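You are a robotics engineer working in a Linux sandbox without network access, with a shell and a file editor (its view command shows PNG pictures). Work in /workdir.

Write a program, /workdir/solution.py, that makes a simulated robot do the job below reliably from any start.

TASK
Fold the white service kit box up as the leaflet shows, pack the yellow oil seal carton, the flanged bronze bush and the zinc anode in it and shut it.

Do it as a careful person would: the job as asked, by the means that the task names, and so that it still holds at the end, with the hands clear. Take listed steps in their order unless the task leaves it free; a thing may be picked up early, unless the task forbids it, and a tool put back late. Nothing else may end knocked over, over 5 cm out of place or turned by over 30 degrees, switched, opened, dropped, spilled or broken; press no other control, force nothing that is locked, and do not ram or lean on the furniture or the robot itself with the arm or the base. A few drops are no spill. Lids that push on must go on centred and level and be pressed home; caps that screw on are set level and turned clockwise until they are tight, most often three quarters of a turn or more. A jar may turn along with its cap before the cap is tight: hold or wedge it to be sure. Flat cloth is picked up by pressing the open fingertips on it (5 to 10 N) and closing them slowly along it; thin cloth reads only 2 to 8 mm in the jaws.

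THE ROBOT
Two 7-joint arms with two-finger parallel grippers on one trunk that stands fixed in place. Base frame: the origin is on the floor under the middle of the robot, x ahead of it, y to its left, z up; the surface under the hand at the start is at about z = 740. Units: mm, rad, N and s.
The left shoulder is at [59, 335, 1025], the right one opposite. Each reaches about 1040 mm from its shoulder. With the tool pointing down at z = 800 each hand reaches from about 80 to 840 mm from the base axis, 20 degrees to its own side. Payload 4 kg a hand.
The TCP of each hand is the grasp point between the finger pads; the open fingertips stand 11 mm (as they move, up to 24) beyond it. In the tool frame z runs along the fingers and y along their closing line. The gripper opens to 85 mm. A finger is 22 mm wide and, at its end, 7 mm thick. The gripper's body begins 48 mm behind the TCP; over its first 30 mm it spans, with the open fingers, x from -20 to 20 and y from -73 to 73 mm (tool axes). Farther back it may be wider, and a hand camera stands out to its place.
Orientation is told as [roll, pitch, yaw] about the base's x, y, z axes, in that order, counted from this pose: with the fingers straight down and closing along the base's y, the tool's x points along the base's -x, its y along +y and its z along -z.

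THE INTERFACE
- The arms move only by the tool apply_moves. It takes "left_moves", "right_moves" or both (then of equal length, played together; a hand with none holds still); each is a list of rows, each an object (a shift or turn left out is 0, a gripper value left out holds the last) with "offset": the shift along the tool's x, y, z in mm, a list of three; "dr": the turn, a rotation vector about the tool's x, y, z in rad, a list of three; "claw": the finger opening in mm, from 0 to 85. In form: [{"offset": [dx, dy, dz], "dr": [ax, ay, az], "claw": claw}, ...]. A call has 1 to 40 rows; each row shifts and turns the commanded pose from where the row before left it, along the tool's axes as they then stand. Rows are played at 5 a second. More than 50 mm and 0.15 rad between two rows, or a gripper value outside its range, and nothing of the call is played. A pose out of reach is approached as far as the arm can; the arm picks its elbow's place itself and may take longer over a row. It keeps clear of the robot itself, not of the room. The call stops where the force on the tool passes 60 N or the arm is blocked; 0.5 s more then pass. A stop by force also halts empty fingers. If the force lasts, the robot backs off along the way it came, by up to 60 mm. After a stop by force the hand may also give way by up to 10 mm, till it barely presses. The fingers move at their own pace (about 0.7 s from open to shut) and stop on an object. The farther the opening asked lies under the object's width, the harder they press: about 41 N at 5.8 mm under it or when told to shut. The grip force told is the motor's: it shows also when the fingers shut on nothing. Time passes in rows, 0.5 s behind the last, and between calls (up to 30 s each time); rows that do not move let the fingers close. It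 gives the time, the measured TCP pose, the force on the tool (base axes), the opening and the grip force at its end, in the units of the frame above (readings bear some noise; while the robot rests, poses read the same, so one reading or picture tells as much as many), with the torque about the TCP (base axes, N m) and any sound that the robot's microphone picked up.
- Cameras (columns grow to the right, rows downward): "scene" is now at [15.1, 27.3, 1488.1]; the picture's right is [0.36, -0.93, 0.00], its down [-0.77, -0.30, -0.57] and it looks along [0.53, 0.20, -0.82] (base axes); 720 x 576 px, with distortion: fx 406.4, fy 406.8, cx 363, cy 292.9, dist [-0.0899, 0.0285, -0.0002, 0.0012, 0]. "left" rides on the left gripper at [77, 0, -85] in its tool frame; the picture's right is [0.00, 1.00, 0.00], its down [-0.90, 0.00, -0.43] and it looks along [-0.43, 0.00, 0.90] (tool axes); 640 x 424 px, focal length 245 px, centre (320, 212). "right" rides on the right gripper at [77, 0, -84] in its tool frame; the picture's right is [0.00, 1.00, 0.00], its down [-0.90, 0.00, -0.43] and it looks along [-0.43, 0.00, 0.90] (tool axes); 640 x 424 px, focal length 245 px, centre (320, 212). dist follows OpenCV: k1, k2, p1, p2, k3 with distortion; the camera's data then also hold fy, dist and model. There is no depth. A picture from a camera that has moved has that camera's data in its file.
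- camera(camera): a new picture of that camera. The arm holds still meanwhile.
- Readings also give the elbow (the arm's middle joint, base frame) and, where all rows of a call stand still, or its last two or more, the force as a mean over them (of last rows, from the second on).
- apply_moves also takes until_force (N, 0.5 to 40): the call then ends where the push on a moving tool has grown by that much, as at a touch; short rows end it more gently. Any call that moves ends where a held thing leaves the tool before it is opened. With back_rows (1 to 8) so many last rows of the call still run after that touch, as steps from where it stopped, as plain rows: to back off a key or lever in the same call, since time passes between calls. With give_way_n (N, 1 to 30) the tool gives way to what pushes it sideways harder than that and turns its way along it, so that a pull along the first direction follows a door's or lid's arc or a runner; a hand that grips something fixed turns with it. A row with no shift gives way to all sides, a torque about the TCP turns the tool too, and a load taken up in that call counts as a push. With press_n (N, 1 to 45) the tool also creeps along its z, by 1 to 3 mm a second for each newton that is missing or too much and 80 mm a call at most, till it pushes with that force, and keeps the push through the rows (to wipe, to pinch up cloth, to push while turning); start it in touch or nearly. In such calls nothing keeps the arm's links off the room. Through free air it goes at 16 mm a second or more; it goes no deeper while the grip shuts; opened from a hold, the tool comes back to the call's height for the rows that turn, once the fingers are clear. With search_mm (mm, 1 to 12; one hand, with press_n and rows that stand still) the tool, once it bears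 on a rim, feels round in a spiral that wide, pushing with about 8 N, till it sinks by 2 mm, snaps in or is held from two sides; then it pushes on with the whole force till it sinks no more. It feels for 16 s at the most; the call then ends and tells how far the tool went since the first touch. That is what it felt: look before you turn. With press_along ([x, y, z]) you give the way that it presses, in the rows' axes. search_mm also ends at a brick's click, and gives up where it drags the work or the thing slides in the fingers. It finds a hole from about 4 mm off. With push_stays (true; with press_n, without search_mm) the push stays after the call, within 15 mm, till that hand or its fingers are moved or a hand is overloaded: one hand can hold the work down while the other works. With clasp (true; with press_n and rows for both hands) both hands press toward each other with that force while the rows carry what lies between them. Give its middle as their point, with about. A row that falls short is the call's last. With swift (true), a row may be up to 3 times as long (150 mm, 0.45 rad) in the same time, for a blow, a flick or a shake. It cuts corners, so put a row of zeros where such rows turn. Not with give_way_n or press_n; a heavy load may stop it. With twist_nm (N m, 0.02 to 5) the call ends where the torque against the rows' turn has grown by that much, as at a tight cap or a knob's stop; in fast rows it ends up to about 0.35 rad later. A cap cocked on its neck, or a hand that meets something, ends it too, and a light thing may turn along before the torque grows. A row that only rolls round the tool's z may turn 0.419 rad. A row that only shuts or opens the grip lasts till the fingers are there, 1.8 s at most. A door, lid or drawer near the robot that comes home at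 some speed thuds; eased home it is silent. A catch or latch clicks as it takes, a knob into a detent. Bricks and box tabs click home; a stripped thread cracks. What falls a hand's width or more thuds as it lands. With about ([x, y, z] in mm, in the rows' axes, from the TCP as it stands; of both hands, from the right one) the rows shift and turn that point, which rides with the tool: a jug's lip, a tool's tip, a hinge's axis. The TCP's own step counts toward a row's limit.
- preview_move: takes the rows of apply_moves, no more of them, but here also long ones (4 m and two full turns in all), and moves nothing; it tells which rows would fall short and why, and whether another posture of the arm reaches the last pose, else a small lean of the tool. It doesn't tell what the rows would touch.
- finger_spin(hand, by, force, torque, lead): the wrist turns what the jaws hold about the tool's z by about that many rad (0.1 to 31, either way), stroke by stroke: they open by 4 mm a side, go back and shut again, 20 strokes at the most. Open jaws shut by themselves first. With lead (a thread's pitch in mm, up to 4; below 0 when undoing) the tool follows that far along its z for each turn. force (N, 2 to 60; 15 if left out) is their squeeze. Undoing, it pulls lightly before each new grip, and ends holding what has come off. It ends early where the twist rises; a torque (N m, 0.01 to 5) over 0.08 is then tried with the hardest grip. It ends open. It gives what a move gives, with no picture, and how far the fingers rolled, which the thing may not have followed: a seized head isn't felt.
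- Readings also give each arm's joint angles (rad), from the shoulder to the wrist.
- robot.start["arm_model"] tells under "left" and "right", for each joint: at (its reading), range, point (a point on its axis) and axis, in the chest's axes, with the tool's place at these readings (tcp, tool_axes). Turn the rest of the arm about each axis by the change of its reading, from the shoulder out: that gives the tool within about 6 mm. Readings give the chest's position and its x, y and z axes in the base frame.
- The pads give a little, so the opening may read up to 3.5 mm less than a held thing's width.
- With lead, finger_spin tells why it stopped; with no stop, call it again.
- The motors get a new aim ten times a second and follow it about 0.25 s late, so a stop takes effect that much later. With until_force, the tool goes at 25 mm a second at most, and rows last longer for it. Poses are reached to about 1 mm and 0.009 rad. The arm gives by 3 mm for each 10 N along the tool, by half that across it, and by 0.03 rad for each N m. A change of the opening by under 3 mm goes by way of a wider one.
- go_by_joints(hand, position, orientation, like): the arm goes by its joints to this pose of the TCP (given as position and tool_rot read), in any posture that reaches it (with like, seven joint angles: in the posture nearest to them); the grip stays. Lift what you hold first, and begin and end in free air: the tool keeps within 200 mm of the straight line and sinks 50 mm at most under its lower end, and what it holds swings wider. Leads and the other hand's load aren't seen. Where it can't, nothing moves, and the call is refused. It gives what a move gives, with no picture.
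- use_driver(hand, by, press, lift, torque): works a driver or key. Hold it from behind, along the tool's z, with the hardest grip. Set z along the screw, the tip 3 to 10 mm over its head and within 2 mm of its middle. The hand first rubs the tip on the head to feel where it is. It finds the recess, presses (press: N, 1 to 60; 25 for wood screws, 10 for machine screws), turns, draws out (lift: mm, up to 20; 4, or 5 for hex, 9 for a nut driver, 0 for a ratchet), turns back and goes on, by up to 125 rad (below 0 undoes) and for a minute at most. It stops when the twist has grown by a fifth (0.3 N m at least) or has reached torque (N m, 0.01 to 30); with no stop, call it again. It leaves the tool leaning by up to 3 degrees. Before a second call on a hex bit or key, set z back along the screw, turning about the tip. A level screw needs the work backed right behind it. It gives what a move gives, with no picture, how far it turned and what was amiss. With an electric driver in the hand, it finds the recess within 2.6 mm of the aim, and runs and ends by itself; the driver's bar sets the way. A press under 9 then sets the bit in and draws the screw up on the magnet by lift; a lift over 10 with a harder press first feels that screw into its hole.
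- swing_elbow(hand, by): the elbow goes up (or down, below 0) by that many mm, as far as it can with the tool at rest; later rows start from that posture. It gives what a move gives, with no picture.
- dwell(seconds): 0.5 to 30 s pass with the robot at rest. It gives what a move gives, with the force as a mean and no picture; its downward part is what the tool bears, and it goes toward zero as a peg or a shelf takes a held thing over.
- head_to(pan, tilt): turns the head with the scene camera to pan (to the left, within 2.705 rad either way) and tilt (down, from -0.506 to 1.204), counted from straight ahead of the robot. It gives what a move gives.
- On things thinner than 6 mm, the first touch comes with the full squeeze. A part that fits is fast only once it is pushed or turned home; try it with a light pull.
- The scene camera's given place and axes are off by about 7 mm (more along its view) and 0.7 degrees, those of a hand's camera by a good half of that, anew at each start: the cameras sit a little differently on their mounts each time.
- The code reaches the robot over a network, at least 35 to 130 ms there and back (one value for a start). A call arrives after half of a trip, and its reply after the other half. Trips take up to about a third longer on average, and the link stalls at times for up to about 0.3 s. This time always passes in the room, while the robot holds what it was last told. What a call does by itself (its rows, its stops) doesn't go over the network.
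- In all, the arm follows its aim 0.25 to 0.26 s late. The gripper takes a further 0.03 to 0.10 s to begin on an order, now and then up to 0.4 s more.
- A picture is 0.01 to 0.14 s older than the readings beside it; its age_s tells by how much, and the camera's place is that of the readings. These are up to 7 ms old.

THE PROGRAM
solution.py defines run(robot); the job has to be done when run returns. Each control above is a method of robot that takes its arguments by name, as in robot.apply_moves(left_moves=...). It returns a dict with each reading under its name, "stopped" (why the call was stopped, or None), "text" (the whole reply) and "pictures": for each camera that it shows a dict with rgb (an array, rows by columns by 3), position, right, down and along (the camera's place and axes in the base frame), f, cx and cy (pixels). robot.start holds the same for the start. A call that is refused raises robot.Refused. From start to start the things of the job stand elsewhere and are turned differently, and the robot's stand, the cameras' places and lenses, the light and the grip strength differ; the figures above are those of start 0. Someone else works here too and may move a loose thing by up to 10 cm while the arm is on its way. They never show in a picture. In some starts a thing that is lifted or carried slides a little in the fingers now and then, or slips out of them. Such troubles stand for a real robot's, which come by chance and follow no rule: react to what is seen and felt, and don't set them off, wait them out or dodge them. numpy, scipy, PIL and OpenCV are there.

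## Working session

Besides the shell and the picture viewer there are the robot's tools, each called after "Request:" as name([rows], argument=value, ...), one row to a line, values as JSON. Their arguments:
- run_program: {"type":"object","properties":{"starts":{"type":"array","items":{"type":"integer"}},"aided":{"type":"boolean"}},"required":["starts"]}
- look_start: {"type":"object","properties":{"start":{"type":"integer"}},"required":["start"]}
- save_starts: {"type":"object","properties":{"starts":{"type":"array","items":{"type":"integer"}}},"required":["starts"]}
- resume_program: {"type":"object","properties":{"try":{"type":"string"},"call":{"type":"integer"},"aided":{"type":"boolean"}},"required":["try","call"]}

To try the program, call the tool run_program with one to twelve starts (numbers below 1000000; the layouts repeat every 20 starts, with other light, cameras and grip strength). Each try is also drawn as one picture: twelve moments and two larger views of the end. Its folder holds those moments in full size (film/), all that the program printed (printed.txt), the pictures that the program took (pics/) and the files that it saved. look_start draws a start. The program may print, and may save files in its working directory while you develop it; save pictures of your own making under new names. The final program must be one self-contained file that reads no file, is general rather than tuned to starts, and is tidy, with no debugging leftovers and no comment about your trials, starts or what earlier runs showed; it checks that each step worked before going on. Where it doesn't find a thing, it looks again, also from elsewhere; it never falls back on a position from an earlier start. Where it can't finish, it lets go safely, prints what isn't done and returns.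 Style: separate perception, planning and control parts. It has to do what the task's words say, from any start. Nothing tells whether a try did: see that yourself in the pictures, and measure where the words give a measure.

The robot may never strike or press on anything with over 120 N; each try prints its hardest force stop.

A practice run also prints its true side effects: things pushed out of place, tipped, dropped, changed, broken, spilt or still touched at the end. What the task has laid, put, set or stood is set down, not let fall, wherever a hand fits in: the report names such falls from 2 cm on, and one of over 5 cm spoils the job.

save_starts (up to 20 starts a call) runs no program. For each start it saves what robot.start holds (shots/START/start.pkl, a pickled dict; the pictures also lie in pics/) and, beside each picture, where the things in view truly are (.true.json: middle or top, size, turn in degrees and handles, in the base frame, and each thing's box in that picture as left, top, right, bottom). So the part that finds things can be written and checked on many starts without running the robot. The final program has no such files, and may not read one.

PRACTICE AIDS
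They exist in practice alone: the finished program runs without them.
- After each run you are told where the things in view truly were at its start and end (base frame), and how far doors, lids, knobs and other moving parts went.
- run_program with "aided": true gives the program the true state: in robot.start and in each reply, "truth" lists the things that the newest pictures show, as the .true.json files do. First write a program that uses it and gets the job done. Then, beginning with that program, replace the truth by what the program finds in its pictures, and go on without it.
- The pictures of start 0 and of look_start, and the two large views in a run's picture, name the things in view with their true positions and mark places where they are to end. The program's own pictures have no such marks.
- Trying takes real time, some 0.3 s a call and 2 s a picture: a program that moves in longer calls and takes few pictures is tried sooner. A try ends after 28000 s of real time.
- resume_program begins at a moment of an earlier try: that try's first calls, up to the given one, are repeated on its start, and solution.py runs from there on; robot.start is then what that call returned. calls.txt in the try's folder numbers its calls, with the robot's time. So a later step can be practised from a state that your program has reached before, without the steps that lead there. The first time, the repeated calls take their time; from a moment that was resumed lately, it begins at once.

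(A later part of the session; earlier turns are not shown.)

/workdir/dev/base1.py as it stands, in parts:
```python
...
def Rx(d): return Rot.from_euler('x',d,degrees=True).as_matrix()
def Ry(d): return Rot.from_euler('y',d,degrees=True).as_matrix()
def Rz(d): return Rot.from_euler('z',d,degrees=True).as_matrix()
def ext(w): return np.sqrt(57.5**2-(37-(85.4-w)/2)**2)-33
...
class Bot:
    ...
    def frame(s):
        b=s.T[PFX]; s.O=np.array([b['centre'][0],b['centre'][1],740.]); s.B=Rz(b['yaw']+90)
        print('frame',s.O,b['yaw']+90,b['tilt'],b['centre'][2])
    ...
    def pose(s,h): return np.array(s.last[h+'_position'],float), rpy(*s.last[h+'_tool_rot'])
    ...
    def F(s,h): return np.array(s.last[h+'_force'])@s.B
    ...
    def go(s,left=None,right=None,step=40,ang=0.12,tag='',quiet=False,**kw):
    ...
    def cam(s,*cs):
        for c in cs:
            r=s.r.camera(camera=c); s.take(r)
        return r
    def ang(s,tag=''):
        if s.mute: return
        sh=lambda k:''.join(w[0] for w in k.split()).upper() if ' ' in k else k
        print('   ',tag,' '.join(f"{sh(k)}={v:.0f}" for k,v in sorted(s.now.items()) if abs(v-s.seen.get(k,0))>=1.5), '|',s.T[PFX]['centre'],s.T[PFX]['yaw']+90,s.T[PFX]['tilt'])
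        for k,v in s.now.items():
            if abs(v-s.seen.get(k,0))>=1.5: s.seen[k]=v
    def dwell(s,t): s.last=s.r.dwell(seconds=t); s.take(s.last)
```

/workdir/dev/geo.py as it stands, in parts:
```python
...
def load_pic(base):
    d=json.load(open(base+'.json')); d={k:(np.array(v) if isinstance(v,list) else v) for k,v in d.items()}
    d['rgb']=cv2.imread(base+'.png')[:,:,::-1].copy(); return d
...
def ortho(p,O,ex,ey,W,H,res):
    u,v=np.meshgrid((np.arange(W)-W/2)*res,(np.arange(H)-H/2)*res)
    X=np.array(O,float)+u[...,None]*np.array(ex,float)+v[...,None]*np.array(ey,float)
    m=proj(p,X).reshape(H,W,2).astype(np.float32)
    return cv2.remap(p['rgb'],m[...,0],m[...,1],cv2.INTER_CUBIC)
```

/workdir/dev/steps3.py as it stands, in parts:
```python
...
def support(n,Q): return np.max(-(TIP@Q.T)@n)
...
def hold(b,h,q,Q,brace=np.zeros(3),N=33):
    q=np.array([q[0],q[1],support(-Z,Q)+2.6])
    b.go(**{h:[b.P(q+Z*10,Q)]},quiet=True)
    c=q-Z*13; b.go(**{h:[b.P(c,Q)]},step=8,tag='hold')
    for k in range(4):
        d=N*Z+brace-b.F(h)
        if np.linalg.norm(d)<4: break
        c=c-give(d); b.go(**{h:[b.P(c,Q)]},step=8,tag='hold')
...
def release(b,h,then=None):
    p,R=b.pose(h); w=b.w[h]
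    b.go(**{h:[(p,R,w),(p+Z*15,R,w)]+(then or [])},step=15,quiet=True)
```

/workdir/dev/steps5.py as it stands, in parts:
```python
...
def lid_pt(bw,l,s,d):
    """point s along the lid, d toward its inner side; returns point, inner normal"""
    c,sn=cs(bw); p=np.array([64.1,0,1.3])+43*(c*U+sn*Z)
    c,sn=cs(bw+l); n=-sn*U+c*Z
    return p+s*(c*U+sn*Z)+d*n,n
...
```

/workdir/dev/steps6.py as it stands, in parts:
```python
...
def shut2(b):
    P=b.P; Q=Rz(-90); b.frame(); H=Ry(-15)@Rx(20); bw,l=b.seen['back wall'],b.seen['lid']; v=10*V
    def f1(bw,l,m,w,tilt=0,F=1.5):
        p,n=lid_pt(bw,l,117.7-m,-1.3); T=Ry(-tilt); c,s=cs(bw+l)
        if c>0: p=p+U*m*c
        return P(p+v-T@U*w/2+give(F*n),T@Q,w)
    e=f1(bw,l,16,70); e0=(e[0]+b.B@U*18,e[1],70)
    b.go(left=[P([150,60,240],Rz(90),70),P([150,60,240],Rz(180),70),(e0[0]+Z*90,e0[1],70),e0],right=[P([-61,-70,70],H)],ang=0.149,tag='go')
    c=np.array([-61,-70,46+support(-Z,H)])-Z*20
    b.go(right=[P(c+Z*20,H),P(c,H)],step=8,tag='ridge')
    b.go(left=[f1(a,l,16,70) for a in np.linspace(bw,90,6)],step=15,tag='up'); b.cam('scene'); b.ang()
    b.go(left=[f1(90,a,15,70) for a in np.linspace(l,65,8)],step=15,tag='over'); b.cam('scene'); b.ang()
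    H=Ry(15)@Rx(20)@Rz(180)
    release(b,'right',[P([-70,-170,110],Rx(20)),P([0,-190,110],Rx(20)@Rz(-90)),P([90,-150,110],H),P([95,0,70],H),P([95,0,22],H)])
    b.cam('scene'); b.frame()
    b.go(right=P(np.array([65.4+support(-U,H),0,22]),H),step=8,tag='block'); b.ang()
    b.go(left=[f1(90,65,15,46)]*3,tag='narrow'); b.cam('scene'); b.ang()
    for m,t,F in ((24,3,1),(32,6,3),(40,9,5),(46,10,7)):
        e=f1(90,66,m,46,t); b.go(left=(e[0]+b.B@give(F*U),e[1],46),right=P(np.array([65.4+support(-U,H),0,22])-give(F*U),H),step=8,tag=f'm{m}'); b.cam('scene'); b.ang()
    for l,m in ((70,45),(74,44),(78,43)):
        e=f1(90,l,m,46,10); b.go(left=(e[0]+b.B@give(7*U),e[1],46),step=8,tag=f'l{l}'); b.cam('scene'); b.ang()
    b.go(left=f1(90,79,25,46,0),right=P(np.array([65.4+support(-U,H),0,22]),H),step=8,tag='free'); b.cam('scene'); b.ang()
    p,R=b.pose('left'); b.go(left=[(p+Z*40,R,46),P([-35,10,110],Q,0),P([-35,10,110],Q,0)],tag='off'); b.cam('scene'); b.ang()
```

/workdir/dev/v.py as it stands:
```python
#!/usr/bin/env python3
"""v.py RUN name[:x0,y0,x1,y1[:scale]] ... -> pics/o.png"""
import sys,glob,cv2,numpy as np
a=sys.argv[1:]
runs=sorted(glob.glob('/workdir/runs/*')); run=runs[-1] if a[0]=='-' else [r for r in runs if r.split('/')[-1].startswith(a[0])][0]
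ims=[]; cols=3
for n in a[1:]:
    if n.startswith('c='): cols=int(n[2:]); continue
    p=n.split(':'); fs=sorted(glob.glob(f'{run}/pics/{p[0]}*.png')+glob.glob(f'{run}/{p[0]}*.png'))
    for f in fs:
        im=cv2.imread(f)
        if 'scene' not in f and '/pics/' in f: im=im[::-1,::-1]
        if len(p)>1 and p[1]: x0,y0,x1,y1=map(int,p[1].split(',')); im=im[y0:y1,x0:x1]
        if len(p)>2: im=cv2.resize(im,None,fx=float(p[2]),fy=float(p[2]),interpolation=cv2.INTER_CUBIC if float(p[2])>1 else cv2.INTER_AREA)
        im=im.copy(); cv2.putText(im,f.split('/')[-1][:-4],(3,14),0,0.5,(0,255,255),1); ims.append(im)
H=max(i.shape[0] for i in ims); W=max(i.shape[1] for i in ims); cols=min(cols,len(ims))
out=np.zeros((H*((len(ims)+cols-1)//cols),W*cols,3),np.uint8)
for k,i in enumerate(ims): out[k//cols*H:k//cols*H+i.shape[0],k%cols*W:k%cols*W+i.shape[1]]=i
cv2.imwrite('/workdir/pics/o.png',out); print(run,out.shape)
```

Request:
resume_program(try="034_start8", call=159, aided=true)

```text
start 8: the program ran to its end; ended at 378 s after 54 calls; force stops 0; side effects: none; picture: runs/037_start8/film.png
truly, at the start (base frame, mm): white service kit box middle [449.0, 151.0, 741.0], turned -91.0 degrees; yellow oil seal carton middle [484.0, -127.0, 753.0], turned -95.0 degrees; white service kit box inside top [450.0, 151.0, 743.0], turned -91.0 degrees; flanged bronze bush middle [402.0, -119.0, 755.0], turned -95.0 degrees; zinc anode middle [323.0, -112.0, 753.0], turned -95.0 degrees; orange towel middle [630.0, -391.0, 761.0]; white service kit box back wall middle [534.0, 149.0, 741.0], turned to -0.0 degrees (shut 90.0, open 0.0); white service kit box lid middle [615.0, 147.0, 741.0], turned to -0.0 degrees (shut 90.0, open 0.0); white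 service kit box left back ear middle [537.0, 271.0, 741.0], turned to 0.0 degrees (shut 90.0, open 0.0); white service kit box left side middle [452.0, 274.0, 741.0], turned to 0.0 degrees (shut 90.0, open 0.0); white service kit box left lid wing middle [620.0, 259.0, 741.0], turned to 0.0 degrees (shut 90.0, open 0.0); white service kit box right back ear middle [531.0, 26.0, 741.0], turned to 0.0 degrees (shut 90.0, open 0.0); white service kit box front wall middle [363.0, 153.0, 741.0], turned to -0.0 degrees (shut 90.0, open 0.0); white service kit box right side middle [446.0, 28.0, 741.0], turned to 0.0 degrees (shut 90.0, open 0.0); white service kit box right lid wing middle [615.0, 34.0, 741.0], turned to 0.0 degrees (shut 90.0, open 0.0); white service kit box lid flap middle [691.0, 145.0, 741.0], turned to 0.0 degrees (shut 90.0, open 0.0)
truly, at the end (base frame, mm): white service kit box middle [435.0, 145.0, 742.0], turned -89.0 degrees; yellow oil seal carton middle [484.0, -127.0, 753.0], turned -95.0 degrees; white service kit box inside top [437.0, 145.0, 743.0], turned -89.0 degrees; flanged bronze bush middle [402.0, -119.0, 755.0], turned -95.0 degrees; zinc anode middle [323.0, -112.0, 753.0], turned -95.0 degrees; white service kit box back wall middle [521.0, 146.0, 742.0], turned to -0.6 degrees (shut 90.0, open 0.0); white service kit box lid middle [592.0, 146.0, 772.0], turned to 31.9 degrees (shut 90.0, open 0.0); white service kit box right back ear middle [497.0, 68.0, 764.0], turned to 87.4 degrees (shut 90.0, open 0.0); white service kit box left back ear middle [496.0, 223.0, 764.0], turned to 86.8 degrees (shut 90.0, open 0.0); white service kit box wall top middle [374.0, 144.0, 785.0], turned to 90.3 degrees (shut 90.0, open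 0.0); white service kit box right lid wing middle [588.0, 50.0, 787.0], turned to 90.9 degrees (shut 90.0, open 0.0); white service kit box inner wall middle [378.0, 144.0, 763.0], turned to 88.8 degrees (shut 90.0, open 0.0); white service kit box front wall middle [370.0, 144.0, 763.0], turned to 89.3 degrees (shut 90.0, open 0.0); white service kit box left lid wing middle [586.0, 243.0, 787.0], turned to 90.8 degrees (shut 90.0, open 0.0); white service kit box right side middle [436.0, 43.0, 763.0], turned to 89.2 degrees (shut 90.0, open 0.0); white service kit box lid flap middle [644.0, 147.0, 820.0], turned to 54.0 degrees (shut 90.0, open 0.0)
truly, parts that move: white service kit box back wall turns from 90 (shut) to 0 (open) degrees: -0 at the start, -0.6 to 10.1 on the way, -0.6 at the end; white service kit box lid turns from 90 (shut) to 0 (open) degrees: -0 at the start, -0 to 64.3 on the way, 31.9 at the end; white service kit box left back ear turns from 90 (shut) to 0 (open) degrees: 0 at the start, 0 to 86.8 on the way, 86.8 at the end; white service kit box left side turns from 90 (shut) to 0 (open) degrees: 0 at the start, 0 to 89.2 on the way, 89.2 at the end; white service kit box left lid wing turns from 90 (shut) to 0 (open) degrees: 0 at the start, 0 to 90.8 on the way, 90.8 at the end; white service kit box right back ear turns from 90 (shut) to 0 (open) degrees: 0 at the start, 0 to 87.5 on the way, 87.4 at the end; white service kit box front wall turns from 90 (shut) to 0 (open) degrees: -0 at the start, -0 to 89.5 on the way, 89.3 at the end; white service kit box right side turns from 90 (shut) to 0 (open) degrees: 0 at the start, 0 to 89.2 on the way, 89.2 at the end
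 0] w0 
hold t=316.6 | r [-24 -24   6] e[1 1 4] F[ 0 -3  9] w0 
hold t=317.4 | r [-24 -24   6] e[ 1  3 11] F[-3 -3 19] w0 
hold t=318.2 | r [-24 -24   6] e[ 3  5 13] F[ 0 -1 23] w0 
frame [434. 143. 740.] 0.0 0 741.0
      | [434.0, 143.0, 741.0] 0.0 0
up t=320.1 | l [228  24  49] e[ 1 -1  2] F[6 0 2] w0 
     BW=6 lid=8 LF=96 | [434.0, 143.0, 741.0] 0.0 0
up t=321.7 | l [197  24  95] e[ 3 -1  3] F[4 0 3] w0 
     BW=10 lid=29 LF=101 | [434.0, 143.0, 741.0] 0.0 0
up t=324.0 | l [139  24 132] e[-1 -1  1] F[ 1 -1  1] w0 
     lid=64 LF=69 | [434.0, 143.0, 741.0] 0.0 0
up t=326.3 | l [ 73  25 146] e[-2  0  1] F[0 0 0] w0 
     BW=0 lid=28 LF=55 | [434.0, 143.0, 741.0] 0.0 0
over t=328.3 | l [ 24  24 140] e[ 0 -1  1] F[0 0 0] w0 
      | [434.0, 143.0, 741.0] 0.0 0
off t=334.3 | l [170  24 232] e[ 0 -2  2] F[0 0 1] w0 
      | [434.0, 143.0, 741.0] 1.0 0
frame [434. 143. 740.] 1.0 0 741.0
go t=344.3 | l [193  11  47] e[-2  1 -1] F[0 0 0] w70 | r [-60 -70  70] e[1 0 0] F[0 0 0] w0 
ridge t=345.9 | r [-59 -70  47] e[2 0 9] F[-3 -5 20] w0 
up t=350.7 | l [-20  10 136] e[-1  0  2] F[1 0 0] w70 
     lid=37 | [435.0, 145.0, 742.0] 1.0 0
over t=353.0 | l [-67   9  89] e[-3 -1  1] F[0 1 0] w70 
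      | [435.0, 145.0, 742.0] 1.0 0
frame [435. 145. 740.] 1.0 0 742.0
block t=366.2 | r [79  0 21] e[ 0  1 -1] F[1 1 0] w0 
     lid=32 | [435.0, 145.0, 742.0] 1.0 0
narrow t=367.4 | l [-53  10  89] e[-1  0  1] F[0 0 0] w46 
      | [435.0, 145.0, 742.0] 1.0 0
m24 t=368.7 | l [-45  10  83] e[-1  0  1] F[0 0 0] w46 | r [78  1 20] e[ 0  1 -1] F[ 0 -1  0] w0 
      | [435.0, 145.0, 742.0] 1.0 0
m32 t=370.0 | l [-36  10  78] e[-1  0  1] F[-1  0  0] w46 | r [77  1 20] e[ 0  1 -2] F[1 0 0] w0 
      | [435.0, 145.0, 742.0] 1.0 0
m40 t=371.1 | l [-28  11  73] e[-2  1  1] F[0 0 1] w46 | r [76  1 21] e[ 1  1 -1] F[0 0 0] w0 
      | [435.0, 145.0, 742.0] 1.0 0
m46 t=372.1 | l [-21  10  70] e[-1  0  0] F[ 0  0 -1] w46 | r [75  1 20] e[ 1  1 -2] F[0 1 1] w0 
      | [435.0, 145.0, 742.0] 1.0 0
l70 t=373.0 | l [-23  10  67] e[-1  0  1] F[0 0 1] w46 
      | [435.0, 145.0, 742.0] 1.0 0
l74 t=373.9 | l [-25  11  62] e[-1  1  1] F[0 0 0] w46 
      | [435.0, 145.0, 742.0] 1.0 0
l78 t=374.8 | l [-28  11  58] e[-1  1  1] F[-1  1  0] w46 
      | [435.0, 145.0, 742.0] 1.0 0
free t=376.3 | l [-51  10  63] e[-1  0  1] F[1 1 0] w46 | r [80  0 20] e[ 1  0 -2] F[0 1 0] w0 
      | [435.0, 145.0, 742.0] 1.0 0
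off t=378.3 | l [-36  10 110] e[-1  0  0] F[0 0 0] w0 
      | [435.0, 145.0, 742.0] 1.0 0
```

```bash
cd /workdir && python3 - <<'E'
import json,glob,numpy as np
for s in range(20):
    T={}
    for f in glob.glob(f'shots/{s}/pics/*.true.json'):
        t=json.load(open(f)); t=t['things'] if isinstance(t,dict) else t
        for x in t: T[x['name']]=x
    def g(n):
        x=T.get(n); return (np.round(x['centre'][:2]).astype(int).tolist(),round((x.get('yaw',0)+90+180)%360-180)) if x else None
    print(s,'box',g('white service kit box'),'tray',g('blue picking tray'),'bush',g('flanged bronze bush'),'leaf',g('leaflet'),[ (n.split()[-1],np.round(T[n].get('centre',[0,0])[:2]).astype(int).tolist()) for n in T if 'kit box' not in n and n.split()[-1] not in('tray','bush','leaflet','carton','anode')])
E
```

```text
0 box ([347, 183], 19) tray ([436, -79], -3) bush ([436, -79], -3) leaf None [('towel', [580, -341])]
1 box ([383, 176], 21) tray ([337, -143], -82) bush ([337, -143], -82) leaf None [('towel', [630, -341])]
2 box ([497, 185], 66) tray None bush ([390, -155], 94) leaf None []
3 box ([487, 95], -29) tray ([426, -276], 95) bush ([426, -276], 95) leaf None [('towel', [680, -441])]
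4 box ([551, 108], 4) tray ([630, -126], -6) bush ([630, -126], -6) leaf None []
5 box ([434, 160], -4) tray ([584, -133], -161) bush ([584, -133], -161) leaf None []
6 box ([417, 93], 0) tray None bush ([620, -126], 176) leaf None [('towel', [680, -341])]
7 box ([461, 93], 95) tray ([505, -260], 175) bush ([505, -260], 175) leaf None [('towel', [580, -441])]
8 box ([449, 151], -1) tray None bush ([402, -119], -5) leaf None [('towel', [630, -391])]
9 box ([369, 182], 29) tray ([460, -78], 5) bush ([460, -78], 5) leaf None [('towel', [580, -291])]
10 box ([437, 299], -21) tray ([617, -12], -7) bush ([617, -12], -7) leaf None [('towel', [680, -241])]
11 box ([425, 158], -27) tray ([410, -163], 29) bush ([410, -163], 29) leaf None []
12 box ([449, 223], -28) tray ([488, -60], -6) bush ([488, -60], -6) leaf None []
13 box ([506, 126], 85) tray None bush ([358, -144], -70) leaf None [('towel', [580, -341])]
14 box ([596, 137], 65) tray ([686, -163], -165) bush ([686, -163], -165) leaf None []
15 box ([378, 142], 69) tray ([428, -112], -7) bush ([428, -112], -7) leaf None []
16 box ([521, 204], 74) tray None bush ([607, -41], -2) leaf None []
17 box ([361, 183], -3) tray ([373, -114], 154) bush ([373, -114], 154) leaf ([771, 206], -7) [('towel', [580, -341])]
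18 box ([400, 187], 59) tray ([436, -252], 110) bush ([436, -252], 110) leaf None [('towel', [630, -341]), ('sock', [597, -503])]
19 box ([412, 190], -7) tray None bush ([364, -131], -123) leaf None [('towel', [580, -241])]
```

```bash
cd /workdir && python3 - <<'E'
import sys; sys.path.insert(0,'dev')
from geo import *
ims=[]
for s in range(20):
    p=load_pic(f'shots/{s}/pics/000_scene')
    im=ortho(p,[560,100,740],[0,-1,0],[-1,0,0],300,250,4.0)[:,:,::-1].copy()
    for x in (200,400,600,800): cv2.line(im,(0,int(125-(x-560)/4)),(6,int(125-(x-560)/4)),(0,0,255),1)
    cv2.circle(im,(int(150-(130-100)/4),int(125-(420-560)/4)),3,(0,0,255),-1)
    cv2.putText(im,str(s),(10,14),0,0.5,(0,255,255),1); ims.append(im)
cv2.imwrite('pics/o.png',np.vstack([np.hstack(ims[i:i+5]) for i in range(0,20,5)]))
E
```

```text
(no output)
```

View /workdir/pics/o.png

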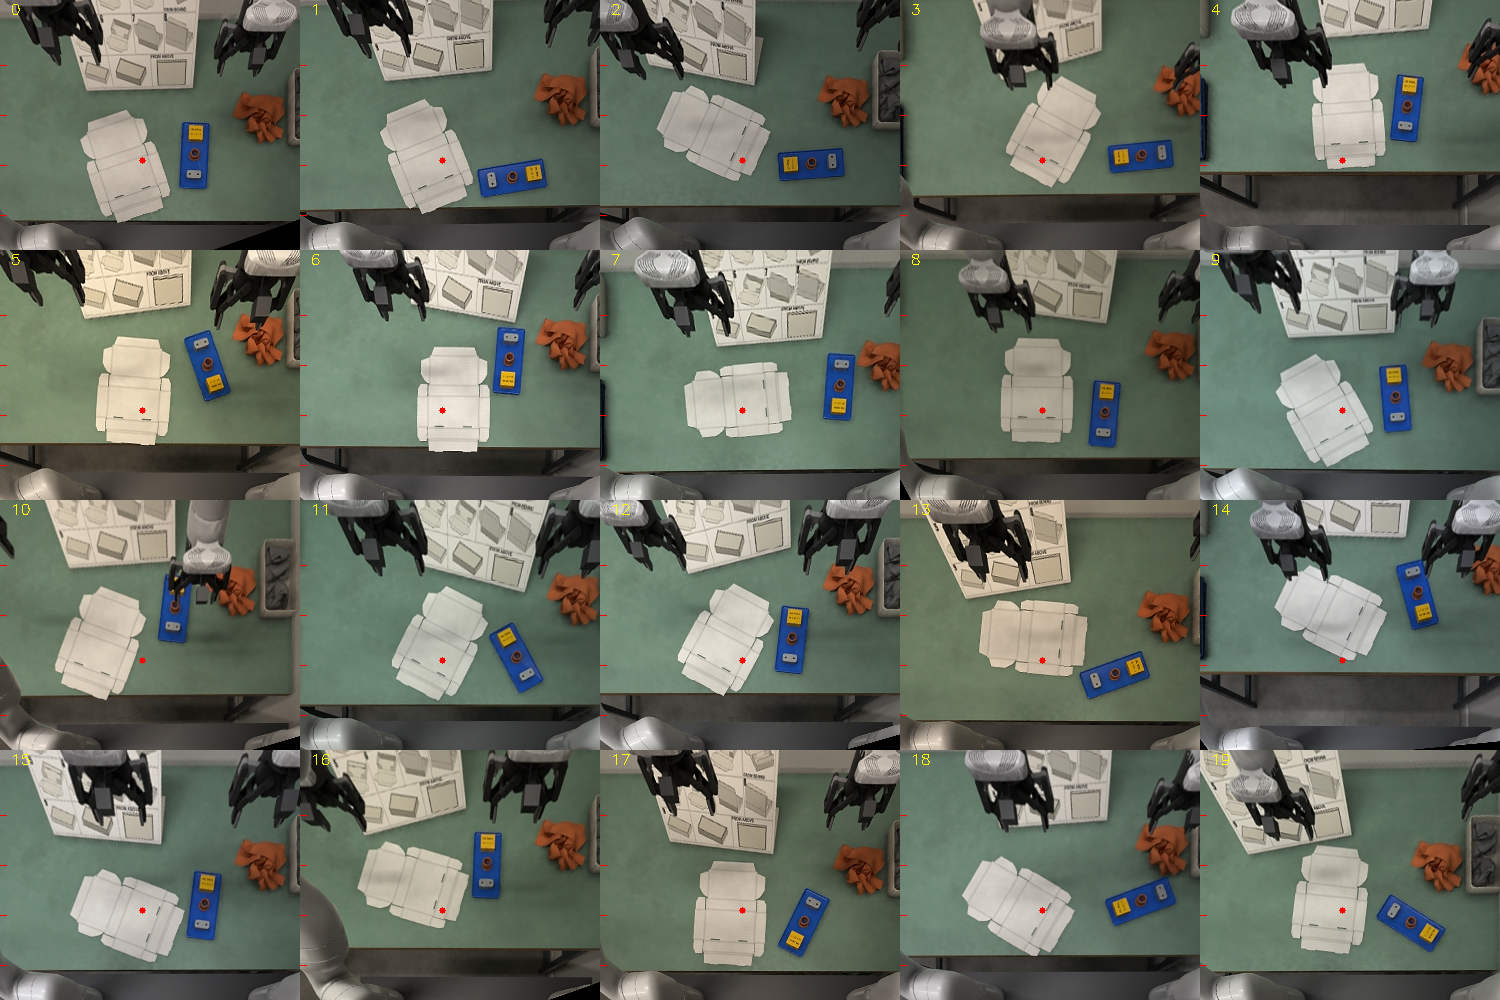

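```bash
cd /workdir && sed -n 159,166p runs/037_start8/calls.txt | cut -c1-150; head -12 runs/037_start8/printed.txt; cat >> dev/steps6.py <<'E'
def lid_up2(b,top=80):
    P=b.P; H=Ry(-15)@Rx(20); v=20*V
    def g(a,w,back=0,pull=2):
        C,_=lid_pt(a,0,117.7+pull,0); T=Ry(-np.interp(a,[0,15,80],[0,0,35])); return P(C+v+T@Z*(13+back),T@Rz(90),w)
    b.go(left=[P([240,60,90],Rz(45),45),P([232,20,60],Rz(90),45)],right=[P([60,-40,90],H),P([-20,-25,60],H)],tag='go')
    hold(b,'right',[-20,-25],H,N=25); b.cam('scene'); b.frame(); b.ang()
    b.go(left=[g(0,45,47,7),g(0,45,0,7),g(0,30,0,3),g(0,15,0,0),g(0,0,0,0)],step=25,quiet=True); b.go(left=g(0,0,0,0),tag='pinch'); b.ang()
    for a0,a1 in ((0,25),(25,50),(50,top)):
        b.go(left=[g(a,0) for a in np.linspace(a0,a1,5)[1:]],step=18,tag='raise'); b.cam('scene'); b.ang()
    b.dwell(4)
    b.go(left=[g(a,0,0,0) for a in np.linspace(top,45,5)[1:]],step=18,tag='lower'); b.ang()
    b.go(left=[g(45,45,0,0)]*3+[g(45,45,50,0)],step=25,tag='off'); b.ang()
    release(b,'right',[P([-30,-40,80],H)]); b.cam('scene'); b.ang()
E
sed -i 's/P=b.P; Q=Rz(-90); b.frame(); H=Ry(-15)@Rx(20); bw,l/P=b.P; Q=Rz(90); b.frame(); H=Ry(-15)@Rx(20); bw,l/; s/b.go(left=\[P(\[150,60,240\],Rz(90),70),P(\[150,60,240\],Rz(180),70),(e0/b.go(left=[(e0/; s/Q=Rz(90); b.frame(); H=Ry(-15)@Rx(20); bw,l=b.seen\[.back wall.\],b.seen\[.lid.\]; v=10\*V/Q=Rz(90); b.frame(); H=Ry(-15)@Rx(20); bw,l=b.seen["back wall"],b.seen.get("lid",0); v=25*V/; s/e=f1(bw,l,16,70)/e=f1(bw,l,28,70)/; s/f1(a,l,16,70) for a/f1(a,l,np.interp(a,[bw,90],[28,15]),70) for a/' dev/steps6.py
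cat > dev/e27.py <<'E'
def run(robot):
    b=Bot(robot); b.cam('scene'); b.frame(); b.ang(); lid_up2(b); shut2(b)
E
cat dev/base1.py dev/steps3.py dev/steps4.py dev/steps5.py dev/steps6.py dev/e27.py > solution.py
```

```text
159 307.9 s apply_moves
160 308.0 s camera
161 309.9 s apply_moves
162 311.9 s apply_moves
163 312.0 s camera
164 314.6 s apply_moves
165 315.4 s apply_moves
166 316.6 s apply_moves
frame [444. 147. 740.] 1.0 0 742.0
     FW=89 LBE=87 LLW=91 LS=89 LF=107 RBE=87 RLW=91 RS=89 WT=90 | [444.0, 147.0, 742.0] 1.0 0
 t=309.9 | l [263  33  70] e[-1 -2  0] F[ 0 -1  0] w0 
   resync right
     LF=53 | [434.0, 143.0, 742.0] 0.0 0
go t=314.6 | l [264  24  13] e[-1 -2 -1] F[ 1  0 -1] w0 | r [-26 -25  60] e[-1  0  0] F[0 0 0] w0 
hold t=316.6 | r [-24 -24   6] e[1 1 4] F[ 0 -3  9] w0 
hold t=317.4 | r [-24 -24   6] e[ 1  3 11] F[-3 -3 19] w0 
hold t=318.2 | r [-24 -24   6] e[ 3  5 13] F[ 0 -1 23] w0 
frame [434. 143. 740.] 0.0 0 741.0
      | [434.0, 143.0, 741.0] 0.0 0
up t=320.1 | l [228  24  49] e[ 1 -1  2] F[6 0 2] w0 
```

Request:
resume_program(try="037_start8", call=163, aided=true)

```text
start 8: the program ran to its end; ended at 379 s after 51 calls; force stops 0; side effects: kit box back is still touched; kit box flap is still touched; picture: runs/038_start8/film.png
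truly, at the start (base frame, mm): white service kit box middle [449.0, 151.0, 741.0], turned -91.0 degrees; yellow oil seal carton middle [484.0, -127.0, 753.0], turned -95.0 degrees; white service kit box inside top [450.0, 151.0, 743.0], turned -91.0 degrees; flanged bronze bush middle [402.0, -119.0, 755.0], turned -95.0 degrees; zinc anode middle [323.0, -112.0, 753.0], turned -95.0 degrees; orange towel middle [630.0, -391.0, 761.0]; white service kit box back wall middle [534.0, 149.0, 741.0], turned to -0.0 degrees (shut 90.0, open 0.0); white service kit box lid middle [615.0, 147.0, 741.0], turned to -0.0 degrees (shut 90.0, open 0.0); white service kit box left back ear middle [537.0, 271.0, 741.0], turned to 0.0 degrees (shut 90.0, open 0.0); white service kit box left side middle [452.0, 274.0, 741.0], turned to 0.0 degrees (shut 90.0, open 0.0); white service kit box left lid wing middle [620.0, 259.0, 741.0], turned to 0.0 degrees (shut 90.0, open 0.0); white service kit box right back ear middle [531.0, 26.0, 741.0], turned to 0.0 degrees (shut 90.0, open 0.0); white service kit box front wall middle [363.0, 153.0, 741.0], turned to -0.0 degrees (shut 90.0, open 0.0); white service kit box right side middle [446.0, 28.0, 741.0], turned to 0.0 degrees (shut 90.0, open 0.0); white service kit box right lid wing middle [615.0, 34.0, 741.0], turned to 0.0 degrees (shut 90.0, open 0.0); white service kit box lid flap middle [691.0, 145.0, 741.0], turned to 0.0 degrees (shut 90.0, open 0.0)
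truly, at the end (base frame, mm): white service kit box middle [433.0, 140.0, 741.0], turned -77.0 degrees; yellow oil seal carton middle [484.0, -127.0, 753.0], turned -95.0 degrees; white service kit box inside top [435.0, 140.0, 743.0], turned -77.0 degrees; flanged bronze bush middle [402.0, -119.0, 755.0], turned -95.0 degrees; zinc anode middle [323.0, -112.0, 753.0], turned -95.0 degrees; white service kit box back wall middle [498.0, 155.0, 763.0], turned to 83.3 degrees (shut 90.0, open 0.0); white service kit box lid flap middle [399.0, 131.0, 856.0], turned to -62.6 degrees (shut 90.0, open 0.0); white service kit box lid middle [450.0, 143.0, 811.0], turned to 69.4 degrees (shut 90.0, open 0.0); white service kit box wall top middle [374.0, 126.0, 785.0], turned to 90.2 degrees (shut 90.0, open 0.0); white service kit box left lid wing middle [418.0, 236.0, 798.0], turned to 88.3 degrees (shut 90.0, open 0.0); white service kit box front wall middle [371.0, 125.0, 763.0], turned to 89.3 degrees (shut 90.0, open 0.0); white service kit box right lid wing middle [463.0, 46.0, 798.0], turned to 88.3 degrees (shut 90.0, open 0.0); white service kit box left side middle [410.0, 239.0, 763.0], turned to 89.3 degrees (shut 90.0, open 0.0); white service kit box right side middle [457.0, 41.0, 763.0], turned to 89.3 degrees (shut 90.0, open 0.0); blue picking tray middle [402.0, -119.0, 745.0], turned -95.0 degrees; leaflet middle [891.0, 65.0, 873.0], turned -98.0 degrees
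truly, parts that move: white service kit box back wall turns from 90 (shut) to 0 (open) degrees: -0 at the start, -0.2 to 90.1 on the way, 83.3 at the end; white service kit box lid turns from 90 (shut) to 0 (open) degrees: -0 at the start, -0 to 91 on the way, 69.4 at the end; white service kit box left back ear turns from 90 (shut) to 0 (open) degrees: 0 at the start, 0 to 89.6 on the way, 89 at the end; white service kit box left side turns from 90 (shut) to 0 (open) degrees: 0 at the start, 0 to 89.3 on the way, 89.3 at the end; white service kit box left lid wing turns from 90 (shut) to 0 (open) degrees: 0 at the start, 0 to 90.8 on the way, 88.3 at the end; white service kit box right back ear turns from 90 (shut) to 0 (open) degrees: 0 at the start, 0 to 89.6 on the way, 89 at the end; white service kit box front wall turns from 90 (shut) to 0 (open) degrees: -0 at the start, -0 to 90.6 on the way, 89.3 at the end; white service kit box right side turns from 90 (shut) to 0 (open) degrees: 0 at the start, 0 to 89.3 on the way, 89.3 at the end
-5] w3 
     BW=41 LF=55 | [434.0, 143.0, 742.0] 0.0 1
raise t=329.9 | l [ 85  20 172] e[0 0 0] F[ 0 -3 -5] w3 
     BW=72 lid=9 LF=42 | [434.0, 143.0, 742.0] 0.0 1
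lower t=336.8 | l [173  22 129] e[-1  2  2] F[-1  1 -1] w3 
     BW=43 lid=3 LF=60 | [434.0, 143.0, 741.0] 1.0 0
off t=339.1 | l [161  22 176] e[1 2 0] F[ 0 -1 -1] w45 
     BW=35 lid=1 LF=53 | [434.0, 143.0, 741.0] 1.0 0
      | [434.0, 143.0, 741.0] 1.0 0
frame [434. 143. 740.] 1.0 0 741.0
go t=342.9 | l [178  27  78] e[0 2 1] F[1 0 0] w70 | r [-61 -69  70] e[0 1 0] F[ 0 -1 -1] w0 
ridge t=344.6 | r [-60 -70  47] e[1 0 8] F[-3 -5 18] w0 
up t=348.4 | l [ 29  25 148] e[0 0 1] F[ 0  1 -1] w70 
     BW=84 LBE=89 lid=7 RBE=89 | [434.0, 144.0, 744.0] 1.0 2
over t=352.1 | l [-61  27  93] e[3 2 4] F[5 4 6] w71 
     lid=68 LF=5 | [428.0, 149.0, 741.0] 6.0 0
frame [430. 152. 740.] 13.0 0 741.0
block t=365.7 | r [80  2 21] e[ 1  2 -1] F[0 0 0] w0 
     BW=90 lid=63 LF=19 | [430.0, 152.0, 741.0] 13.0 0
narrow t=367.1 | l [-52  25  90] e[0 0 1] F[ 0 -1  0] w46 
     lid=65 LF=14 | [432.0, 151.0, 741.0] 12.0 0
m24 t=368.5 | l [-47  26  83] e[-3  1  1] F[-5  0  3] w47 | r [83  0 21] e[ 5  0 -1] F[5 0 1] w0 
     BW=84 lid=74 | [434.0, 152.0, 741.0] 12.0 0
m32 t=369.6 | l [-40  25  80] e[-5  0  2] F[-9  0  6] w48 | r [86 -2 21] e[ 9 -2 -1] F[10  1  0] w0 
     LLW=89 lid=81 LF=19 RLW=89 | [436.0, 151.0, 751.0] 11.0 8
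m40 t=370.7 | l [-36  26  76] e[-10   1   2] F[-19   1  10] w50 | r [88 -4 20] e[13 -4 -1] F[18  1  0] w0 
     BW=86 lid=84 LF=24 | [438.0, 150.0, 754.0] 10.0 12
m46 t=372.2 | l [-32  25  75] e[-13   0   4] F[-27   1  14] w51 | r [91 -7 20] e[17 -7 -2] F[25  1 -3] w0 
     LF=26 | [440.0, 150.0, 755.0] 9.0 13
l70 t=373.1 | l [-35  26  70] e[-13   0   3] F[-26   1  11] w51 
     lid=89 LF=20 | [440.0, 150.0, 756.0] 9.0 13
l74 t=374.1 | l [-37  26  65] e[-12   1   3] F[-24   1  10] w49 
     lid=90 LF=15 | [441.0, 150.0, 754.0] 9.0 12
l78 t=375.0 | l [-39  27  60] e[-12   2   3] F[-24   0  10] w49 
     LF=10 | [442.0, 150.0, 751.0] 9.0 9
free t=376.8 | l [-53  26  64] e[-3  1  2] F[-3  0  1] w46 | r [84 -1 22] e[ 5 -1  0] F[2 2 0] w0 ['stopped in row 3 (left hand): the held thing left the tool; the commanded pose is now the measured one']
free t=377.6 | l [-53  25  63] e[-3  0  1] F[-6  1  2] w47 | r [84 -2 22] e[ 5 -2  0] F[7 0 0] w0 
     lid=84 LF=-5 | [436.0, 150.0, 742.0] 11.0 0
off t=379.1 | l [-36  11 110] e[0 1 0] F[-3  1  4] w3 
     BW=83 lid=70 LF=-63 | [433.0, 140.0, 741.0] 13.0 0
```

```bash
cd /workdir && ls runs/038_start8/pics | tr '\n' ' ' | cut -c1-1500; sed -n 176,192p runs/038_start8/calls.txt | tr '\n' ';'
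```

```text
205_scene.json 205_scene.png 206_scene.json 206_scene.png 212_scene.json 212_scene.png 216_scene.json 216_scene.png 218_scene.json 218_scene.png 220_scene.json 220_scene.png 225_scene.json 225_scene.png 229_scene.json 229_scene.png 231_scene.json 231_scene.png 234_scene.json 234_scene.png 237_scene.json 237_scene.png 239_scene.json 239_scene.png 241_scene.json 241_scene.png 243_scene.json 243_scene.png 245_scene.json 245_scene.png 247_scene.json 247_scene.png 249_scene.json 249_scene.png 251_scene.json 251_scene.png 254_scene.json 254_scene.png 256_scene.json 256_scene.png 
176 327.6 s camera;177 329.9 s apply_moves;178 329.9 s camera;179 334.6 s dwell;180 336.8 s apply_moves;181 339.1 s apply_moves;182 341.1 s apply_moves;183 341.2 s camera;184 342.9 s apply_moves;185 344.6 s apply_moves;186 348.4 s apply_moves;187 348.4 s camera;188 352.1 s apply_moves;189 352.2 s camera;190 360.8 s apply_moves;191 364.0 s apply_moves;192 364.1 s camera;
```

```bash
cd /workdir && python3 dev/v.py 038 225_scene:180,150,560,480 229_scene:180,150,560,480 231_scene:180,150,560,480
```

```text
/workdir/runs/038_start8 (330, 1140, 3)
```

View /workdir/pics/o.png

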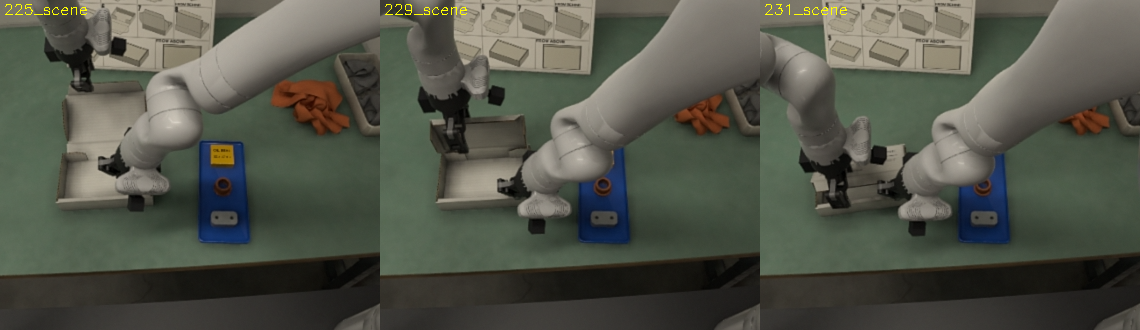

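```bash
cd /workdir && python3 - <<'E'
s=open('dev/steps6.py').read()
s=s.replace("""    b.go(left=[f1(90,a,15,70) for a in np.linspace(l,65,8)],step=15,tag='over'); b.cam('scene'); b.ang()
    H=Ry(15)@Rx(20)@Rz(180)
    release(b,'right',[P([-70,-170,110],Rx(20)),P([0,-190,110],Rx(20)@Rz(-90)),P([90,-150,110],H),P([95,0,70],H),P([95,0,22],H)])
""","""    b.go(left=[f1(90,a,15,70) for a in np.linspace(l,35,5)],step=15,tag='over'); b.cam('scene'); b.ang()
    H=Ry(15)@Rx(20)@Rz(180)
    release(b,'right',[P([-70,-170,110],Rx(20)),P([0,-190,110],Rx(20)@Rz(-90)),P([90,-150,110],H)])
    b.go(left=[f1(90,a,15,70) for a in np.linspace(35,65,5)],step=15,tag='over'); b.cam('scene'); b.ang()
    b.go(right=[P([100,10,70],H),P([95,10,22],H)],quiet=True)
""").replace("support(-U,H),0,22","support(-U,H),10,22").replace("v=25*V\n    def f1","v=15*V\n    def f1")
s+='''
def pack(b):
    P=b.P; b.go(left=P([150,130,220],Rz(90),70),right=P([0,-250,150],Rz(-45),75),ang=0.149,quiet=True); b.cam('scene'); b.frame()
    for name,w,h,vv in (('yellow oil seal carton',54,18,59),('flanged bronze bush',40,22,3),('zinc anode',30,18,-57)):
        t=b.T[name]; c=(np.array(t['centre'])-b.O)@b.B; yaw=(t['yaw']-np.degrees(np.arctan2(b.B[1,0],b.B[0,0]))+180)%180-180
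        Q=Rz(yaw); g=np.array([c[0],c[1],8.]); wo=w+18
        b.go(right=[P(g+Z*70,Q,wo),P(g,Q,wo)],quiet=True); f0=b.F('right')
        b.go(right=P(g-Z*(ext(w)-ext(w)),Q,w-0.01)[:2]+(0,),tag='grip'); ww=b.last['right_gripper_width']
        pz=lambda q,Q:P(q,Q,w)[:2]+(0,)
        b.go(right=[pz(g+Z*55,Q),pz(np.array([2,vv,63.]),Rz(-90))]+[pz(np.array([2,vv,63.]),Rz(-90))]*3,ang=0.149,tag='carry'); print(b.last['right_force'])
        b.go(right=pz(np.array([2,vv,13.]),Rz(-90)),quiet=True)
        b.go(right=pz(np.array([2,vv,2.]),Rz(-90)),step=3,until_force=4,tag='down')
        p,R=b.pose('right'); b.go(right=[(p,R,w+8)]*2+[(p+Z*70,R,w+8)],tag='off')
    b.cam('scene'); b.ang()
'''
open('dev/steps6.py','w').write(s)
E
cat > dev/e28.py <<'E'
def run(robot):
    b=Bot(robot); b.cam('scene'); b.frame(); b.ang(); pack(b); shut2(b)
E
cat dev/base1.py dev/steps3.py dev/steps4.py dev/steps5.py dev/steps6.py dev/e28.py > solution.py
```

```text
(no output)
```

Request:
resume_program(try="038_start8", call=183, aided=true)

```text
start 8: the program ran to its end; ended at 421 s after 55 calls; force stops 0; side effects: none; picture: runs/039_start8/film.png
truly, at the start (base frame, mm): white service kit box middle [449.0, 151.0, 741.0], turned -91.0 degrees; yellow oil seal carton middle [484.0, -127.0, 753.0], turned -95.0 degrees; white service kit box inside top [450.0, 151.0, 743.0], turned -91.0 degrees; flanged bronze bush middle [402.0, -119.0, 755.0], turned -95.0 degrees; zinc anode middle [323.0, -112.0, 753.0], turned -95.0 degrees; orange towel middle [630.0, -391.0, 761.0]; white service kit box back wall middle [534.0, 149.0, 741.0], turned to -0.0 degrees (shut 90.0, open 0.0); white service kit box lid middle [615.0, 147.0, 741.0], turned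 to -0.0 degrees (shut 90.0, open 0.0); white service kit box left back ear middle [537.0, 271.0, 741.0], turned to 0.0 degrees (shut 90.0, open 0.0); white service kit box left side middle [452.0, 274.0, 741.0], turned to 0.0 degrees (shut 90.0, open 0.0); white service kit box left lid wing middle [620.0, 259.0, 741.0], turned to 0.0 degrees (shut 90.0, open 0.0); white service kit box right back ear middle [531.0, 26.0, 741.0], turned to 0.0 degrees (shut 90.0, open 0.0); white service kit box front wall middle [363.0, 153.0, 741.0], turned to -0.0 degrees (shut 90.0, open 0.0); white service kit box right side middle [446.0, 28.0, 741.0], turned to 0.0 degrees (shut 90.0, open 0.0); white service kit box right lid wing middle [615.0, 34.0, 741.0], turned to 0.0 degrees (shut 90.0, open 0.0); white service kit box lid flap middle [691.0, 145.0, 741.0], turned to 0.0 degrees (shut 90.0, open 0.0)
truly, at the end (base frame, mm): white service kit box middle [422.0, 145.0, 741.0], turned -85.0 degrees; white service kit box back wall middle [487.0, 150.0, 763.0], turned to 85.7 degrees (shut 90.0, open 0.0); white service kit box lid middle [431.0, 146.0, 798.0], turned to 81.5 degrees (shut 90.0, open 0.0); white service kit box lid flap middle [371.0, 141.0, 794.0], turned to 91.4 degrees (shut 90.0, open 0.0); white service kit box wall top middle [361.0, 140.0, 785.0], turned to 90.3 degrees (shut 90.0, open 0.0); white service kit box front wall middle [358.0, 140.0, 763.0], turned to 89.3 degrees (shut 90.0, open 0.0); white service kit box left lid wing middle [418.0, 242.0, 783.0], turned to 89.7 degrees (shut 90.0, open 0.0); white service kit box right lid wing middle [433.0, 49.0, 783.0], turned to 89.8 degrees (shut 90.0, open 0.0); white service kit box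 right side middle [430.0, 44.0, 763.0], turned to 89.1 degrees (shut 90.0, open 0.0); white service kit box left side middle [414.0, 247.0, 763.0], turned to 89.1 degrees (shut 90.0, open 0.0); blue picking tray middle [402.0, -119.0, 745.0], turned -95.0 degrees; leaflet middle [891.0, 65.0, 873.0], turned -98.0 degrees
truly, parts that move: white service kit box back wall turns from 90 (shut) to 0 (open) degrees: -0 at the start, -0.2 to 90.6 on the way, 85.7 at the end; white service kit box lid turns from 90 (shut) to 0 (open) degrees: -0 at the start, -0 to 81.5 on the way, 81.5 at the end; white service kit box left back ear turns from 90 (shut) to 0 (open) degrees: 0 at the start, 0 to 90.1 on the way, 89.2 at the end; white service kit box left side turns from 90 (shut) to 0 (open) degrees: 0 at the start, 0 to 89.2 on the way, 89.1 at the end; white service kit box left lid wing turns from 90 (shut) to 0 (open) degrees: 0 at the start, 0 to 90.8 on the way, 89.7 at the end; white service kit box right back ear turns from 90 (shut) to 0 (open) degrees: 0 at the start, 0 to 90.1 on the way, 89.2 at the end; white service kit box front wall turns from 90 (shut) to 0 (open) degrees: -0 at the start, -0 to 90 on the way, 89.3 at the end; white service kit box right side turns from 90 (shut) to 0 (open) degrees: 0 at the start, 0 to 89.2 on the way, 89.1 at the end
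 r [-115 -253    8] e[0 0 0] F[1 0 0] w30 
carry t=377.0 | r [  2 -56  64] e[0 1 1] F[-1  0 -1] w30 
[-0.9, 0.0, -1.4]
down t=379.6 | r [  1 -57   6] e[-1  1  4] F[ 0  0 -2] w30 ["stopped in row 4 (right hand): the force on the tool changed by as much as was asked; the commanded pose now lies on the row's line, as far along as t"]
off t=382.0 | r [  2 -56  76] e[ 1  0 -1] F[1 1 0] w38 
     RS=89 | [434.0, 143.0, 741.0] 1.0 0
frame [434. 143. 740.] 1.0 0 741.0
go t=386.5 | l [179  14  76] e[ 0 -1 -1] F[0 0 0] w70 | r [-60 -70  69] e[ 1  0 -1] F[0 0 0] w0 
ridge t=388.1 | r [-60 -70  46] e[1 0 8] F[-3 -6 19] w0 
up t=391.9 | l [ 26  14 149] e[-3 -1  2] F[0 0 0] w70 
   resync left
     BW=87 LBE=89 lid=7 LF=50 RBE=89 | [434.0, 144.0, 741.0] 1.0 0
over t=394.4 | l [-28  15 129] e[1 0 0] F[2 0 0] w70 
     BW=91 lid=34 | [434.0, 144.0, 741.0] 1.0 0
over t=404.4 | l [-63  15  88] e[1 0 0] F[ 1 -1  1] w70 
     lid=64 | [433.0, 145.0, 741.0] 1.0 0
frame [433. 145. 740.] 1.0 0 741.0
block t=408.0 | r [79 11 22] e[0 1 0] F[0 0 0] w0 
      | [433.0, 145.0, 741.0] 1.0 0
narrow t=410.0 | l [-52  15  88] e[ 0  0 -1] F[-1  1  1] w46 
      | [432.0, 145.0, 741.0] 1.0 0
m24 t=411.3 | l [-44  15  82] e[0 0 0] F[-1  0  2] w46 | r [79 11 21] e[ 1  1 -1] F[0 0 0] w0 
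     lid=66 LF=54 | [433.0, 145.0, 741.0] 1.0 0
m32 t=412.4 | l [-36  15  76] e[-1  0 -1] F[-2  0  2] w46 | r [78 11 21] e[ 2  1 -1] F[ 2  0 -1] w0 
     BW=84 lid=73 LF=66 | [433.0, 145.0, 741.0] 1.0 0
m40 t=413.5 | l [-27  15  71] e[-1  0 -2] F[-2  1  1] w46 | r [78 11 21] e[ 3  1 -1] F[ 5  1 -1] w0 
     LF=90 | [433.0, 145.0, 741.0] 1.0 0
m46 t=414.4 | l [-21  15  69] e[-2  0 -2] F[-4  0  2] w47 | r [78 10 21] e[ 4  0 -1] F[ 5  0 -1] w0 
     LF=107 | [433.0, 144.0, 741.0] 1.0 0
l70 t=415.4 | l [-22  14  65] e[-1 -1 -1] F[-3  1  3] w47 
     lid=76 | [432.0, 144.0, 741.0] 1.0 0
l74 t=416.3 | l [-24  15  61] e[ 0 -1  0] F[-5  1  4] w48 
     lid=78 | [432.0, 144.0, 741.0] 1.0 0
l78 t=417.2 | l [-26  14  57] e[ 1 -1  0] F[-3  0  4] w48 
     BW=86 lid=81 LF=104 | [432.0, 144.0, 741.0] 1.0 0
free t=418.6 | l [-40  15  61] e[ 8  0 -2] F[1 1 0] w46 | r [76 12 22] e[-2  2  0] F[0 0 1] w0 ['stopped in row 3 (left hand): the held thing left the tool; the commanded pose is now the measured one']
free t=419.6 | l [-50  15  64] e[0 0 1] F[0 0 2] w46 | r [79 10 22] e[0 0 0] F[0 0 0] w0 
     LF=91 | [422.0, 145.0, 741.0] 5.0 0
off t=421.2 | l [-35  10 109] e[ 0  0 -1] F[0 0 0] w0 
      | [422.0, 145.0, 741.0] 5.0 0
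```

```bash
cd /workdir && head -18 runs/039_start8/printed.txt | cut -c1-110; tail -1 runs/039_start8/calls.txt; cat > dev/e29.py <<'E'
def run(robot):
    b=Bot(robot); b.cam('scene'); b.frame(); b.ang(); P=b.P; Q=Rz(90)
    b.go(right=[P([110,10,25],Ry(15)@Rx(20)@Rz(180)),P([110,-60,100],Ry(15)@Rx(20)@Rz(180)),P([110,-160,120],Ry(15)@Rx(20)@Rz(180))],left=P([-38,0,75],Q),quiet=True)
    for z in (60,54,50,47,44,41,38,34):
        b.go(left=[P([-38,0,z],Q)]*3,step=5,tag=f'z{z}'); b.ang()
    b.dwell(5); b.go(left=P([-38,0,80],Q),step=10,tag='off'); b.cam('scene'); b.ang()
    b.go(left=P([0,200,150],Q)); b.dwell(20); b.cam('scene'); b.ang()
E
cat dev/base1.py dev/steps3.py dev/steps4.py dev/steps5.py dev/steps6.py dev/e29.py > solution.py
```

```text
frame [434. 143. 740.] 1.0 0 741.0
     BW=35 FW=89 LBE=87 LLW=91 LS=89 LF=53 RBE=88 RLW=91 WT=90 | [434.0, 143.0, 741.0] 1.0 0
frame [434. 143. 740.] 1.0 0 741.0
grip t=348.2 | r [  47 -271   10] e[1 0 2] F[ 0  0 -1] w53 
carry t=351.7 | r [ 2 58 63] e[ 0 -1  1] F[ 0  0 -1] w53 
[0.1, 0.4, -0.6]
down t=354.2 | r [ 3 58  7] e[ 1 -1  5] F[ 0 -1  0] w53 ["stopped in row 4 (right hand): the force on the tool
off t=356.6 | r [ 3 58 78] e[ 0  0 -1] F[ 1 -1  0] w62 
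grip t=361.5 | r [ -34 -261    8] e[2 0 1] F[-1  0  1] w32 
carry t=364.5 | r [ 3  2 63] e[ 1 -1  1] F[ 0  0 -1] w32 
[0.1, -0.4, -0.8]
down t=367.1 | r [2 3 7] e[0 0 6] F[0 0 1] w32 ["stopped in row 4 (right hand): the force on the tool changed 
off t=369.5 | r [ 0  3 78] e[-2  0 -2] F[ 0 -1 -1] w48 
grip t=374.2 | r [-115 -253    8] e[0 0 0] F[1 0 0] w30 
carry t=377.0 | r [  2 -56  64] e[0 1 1] F[-1  0 -1] w30 
[-0.9, 0.0, -1.4]
down t=379.6 | r [  1 -57   6] e[-1  1  4] F[ 0  0 -2] w30 ["stopped in row 4 (right hand): the force on the t
off t=382.0 | r [  2 -56  76] e[ 1  0 -1] F[1 1 0] w38 
238 421.2 s camera
```

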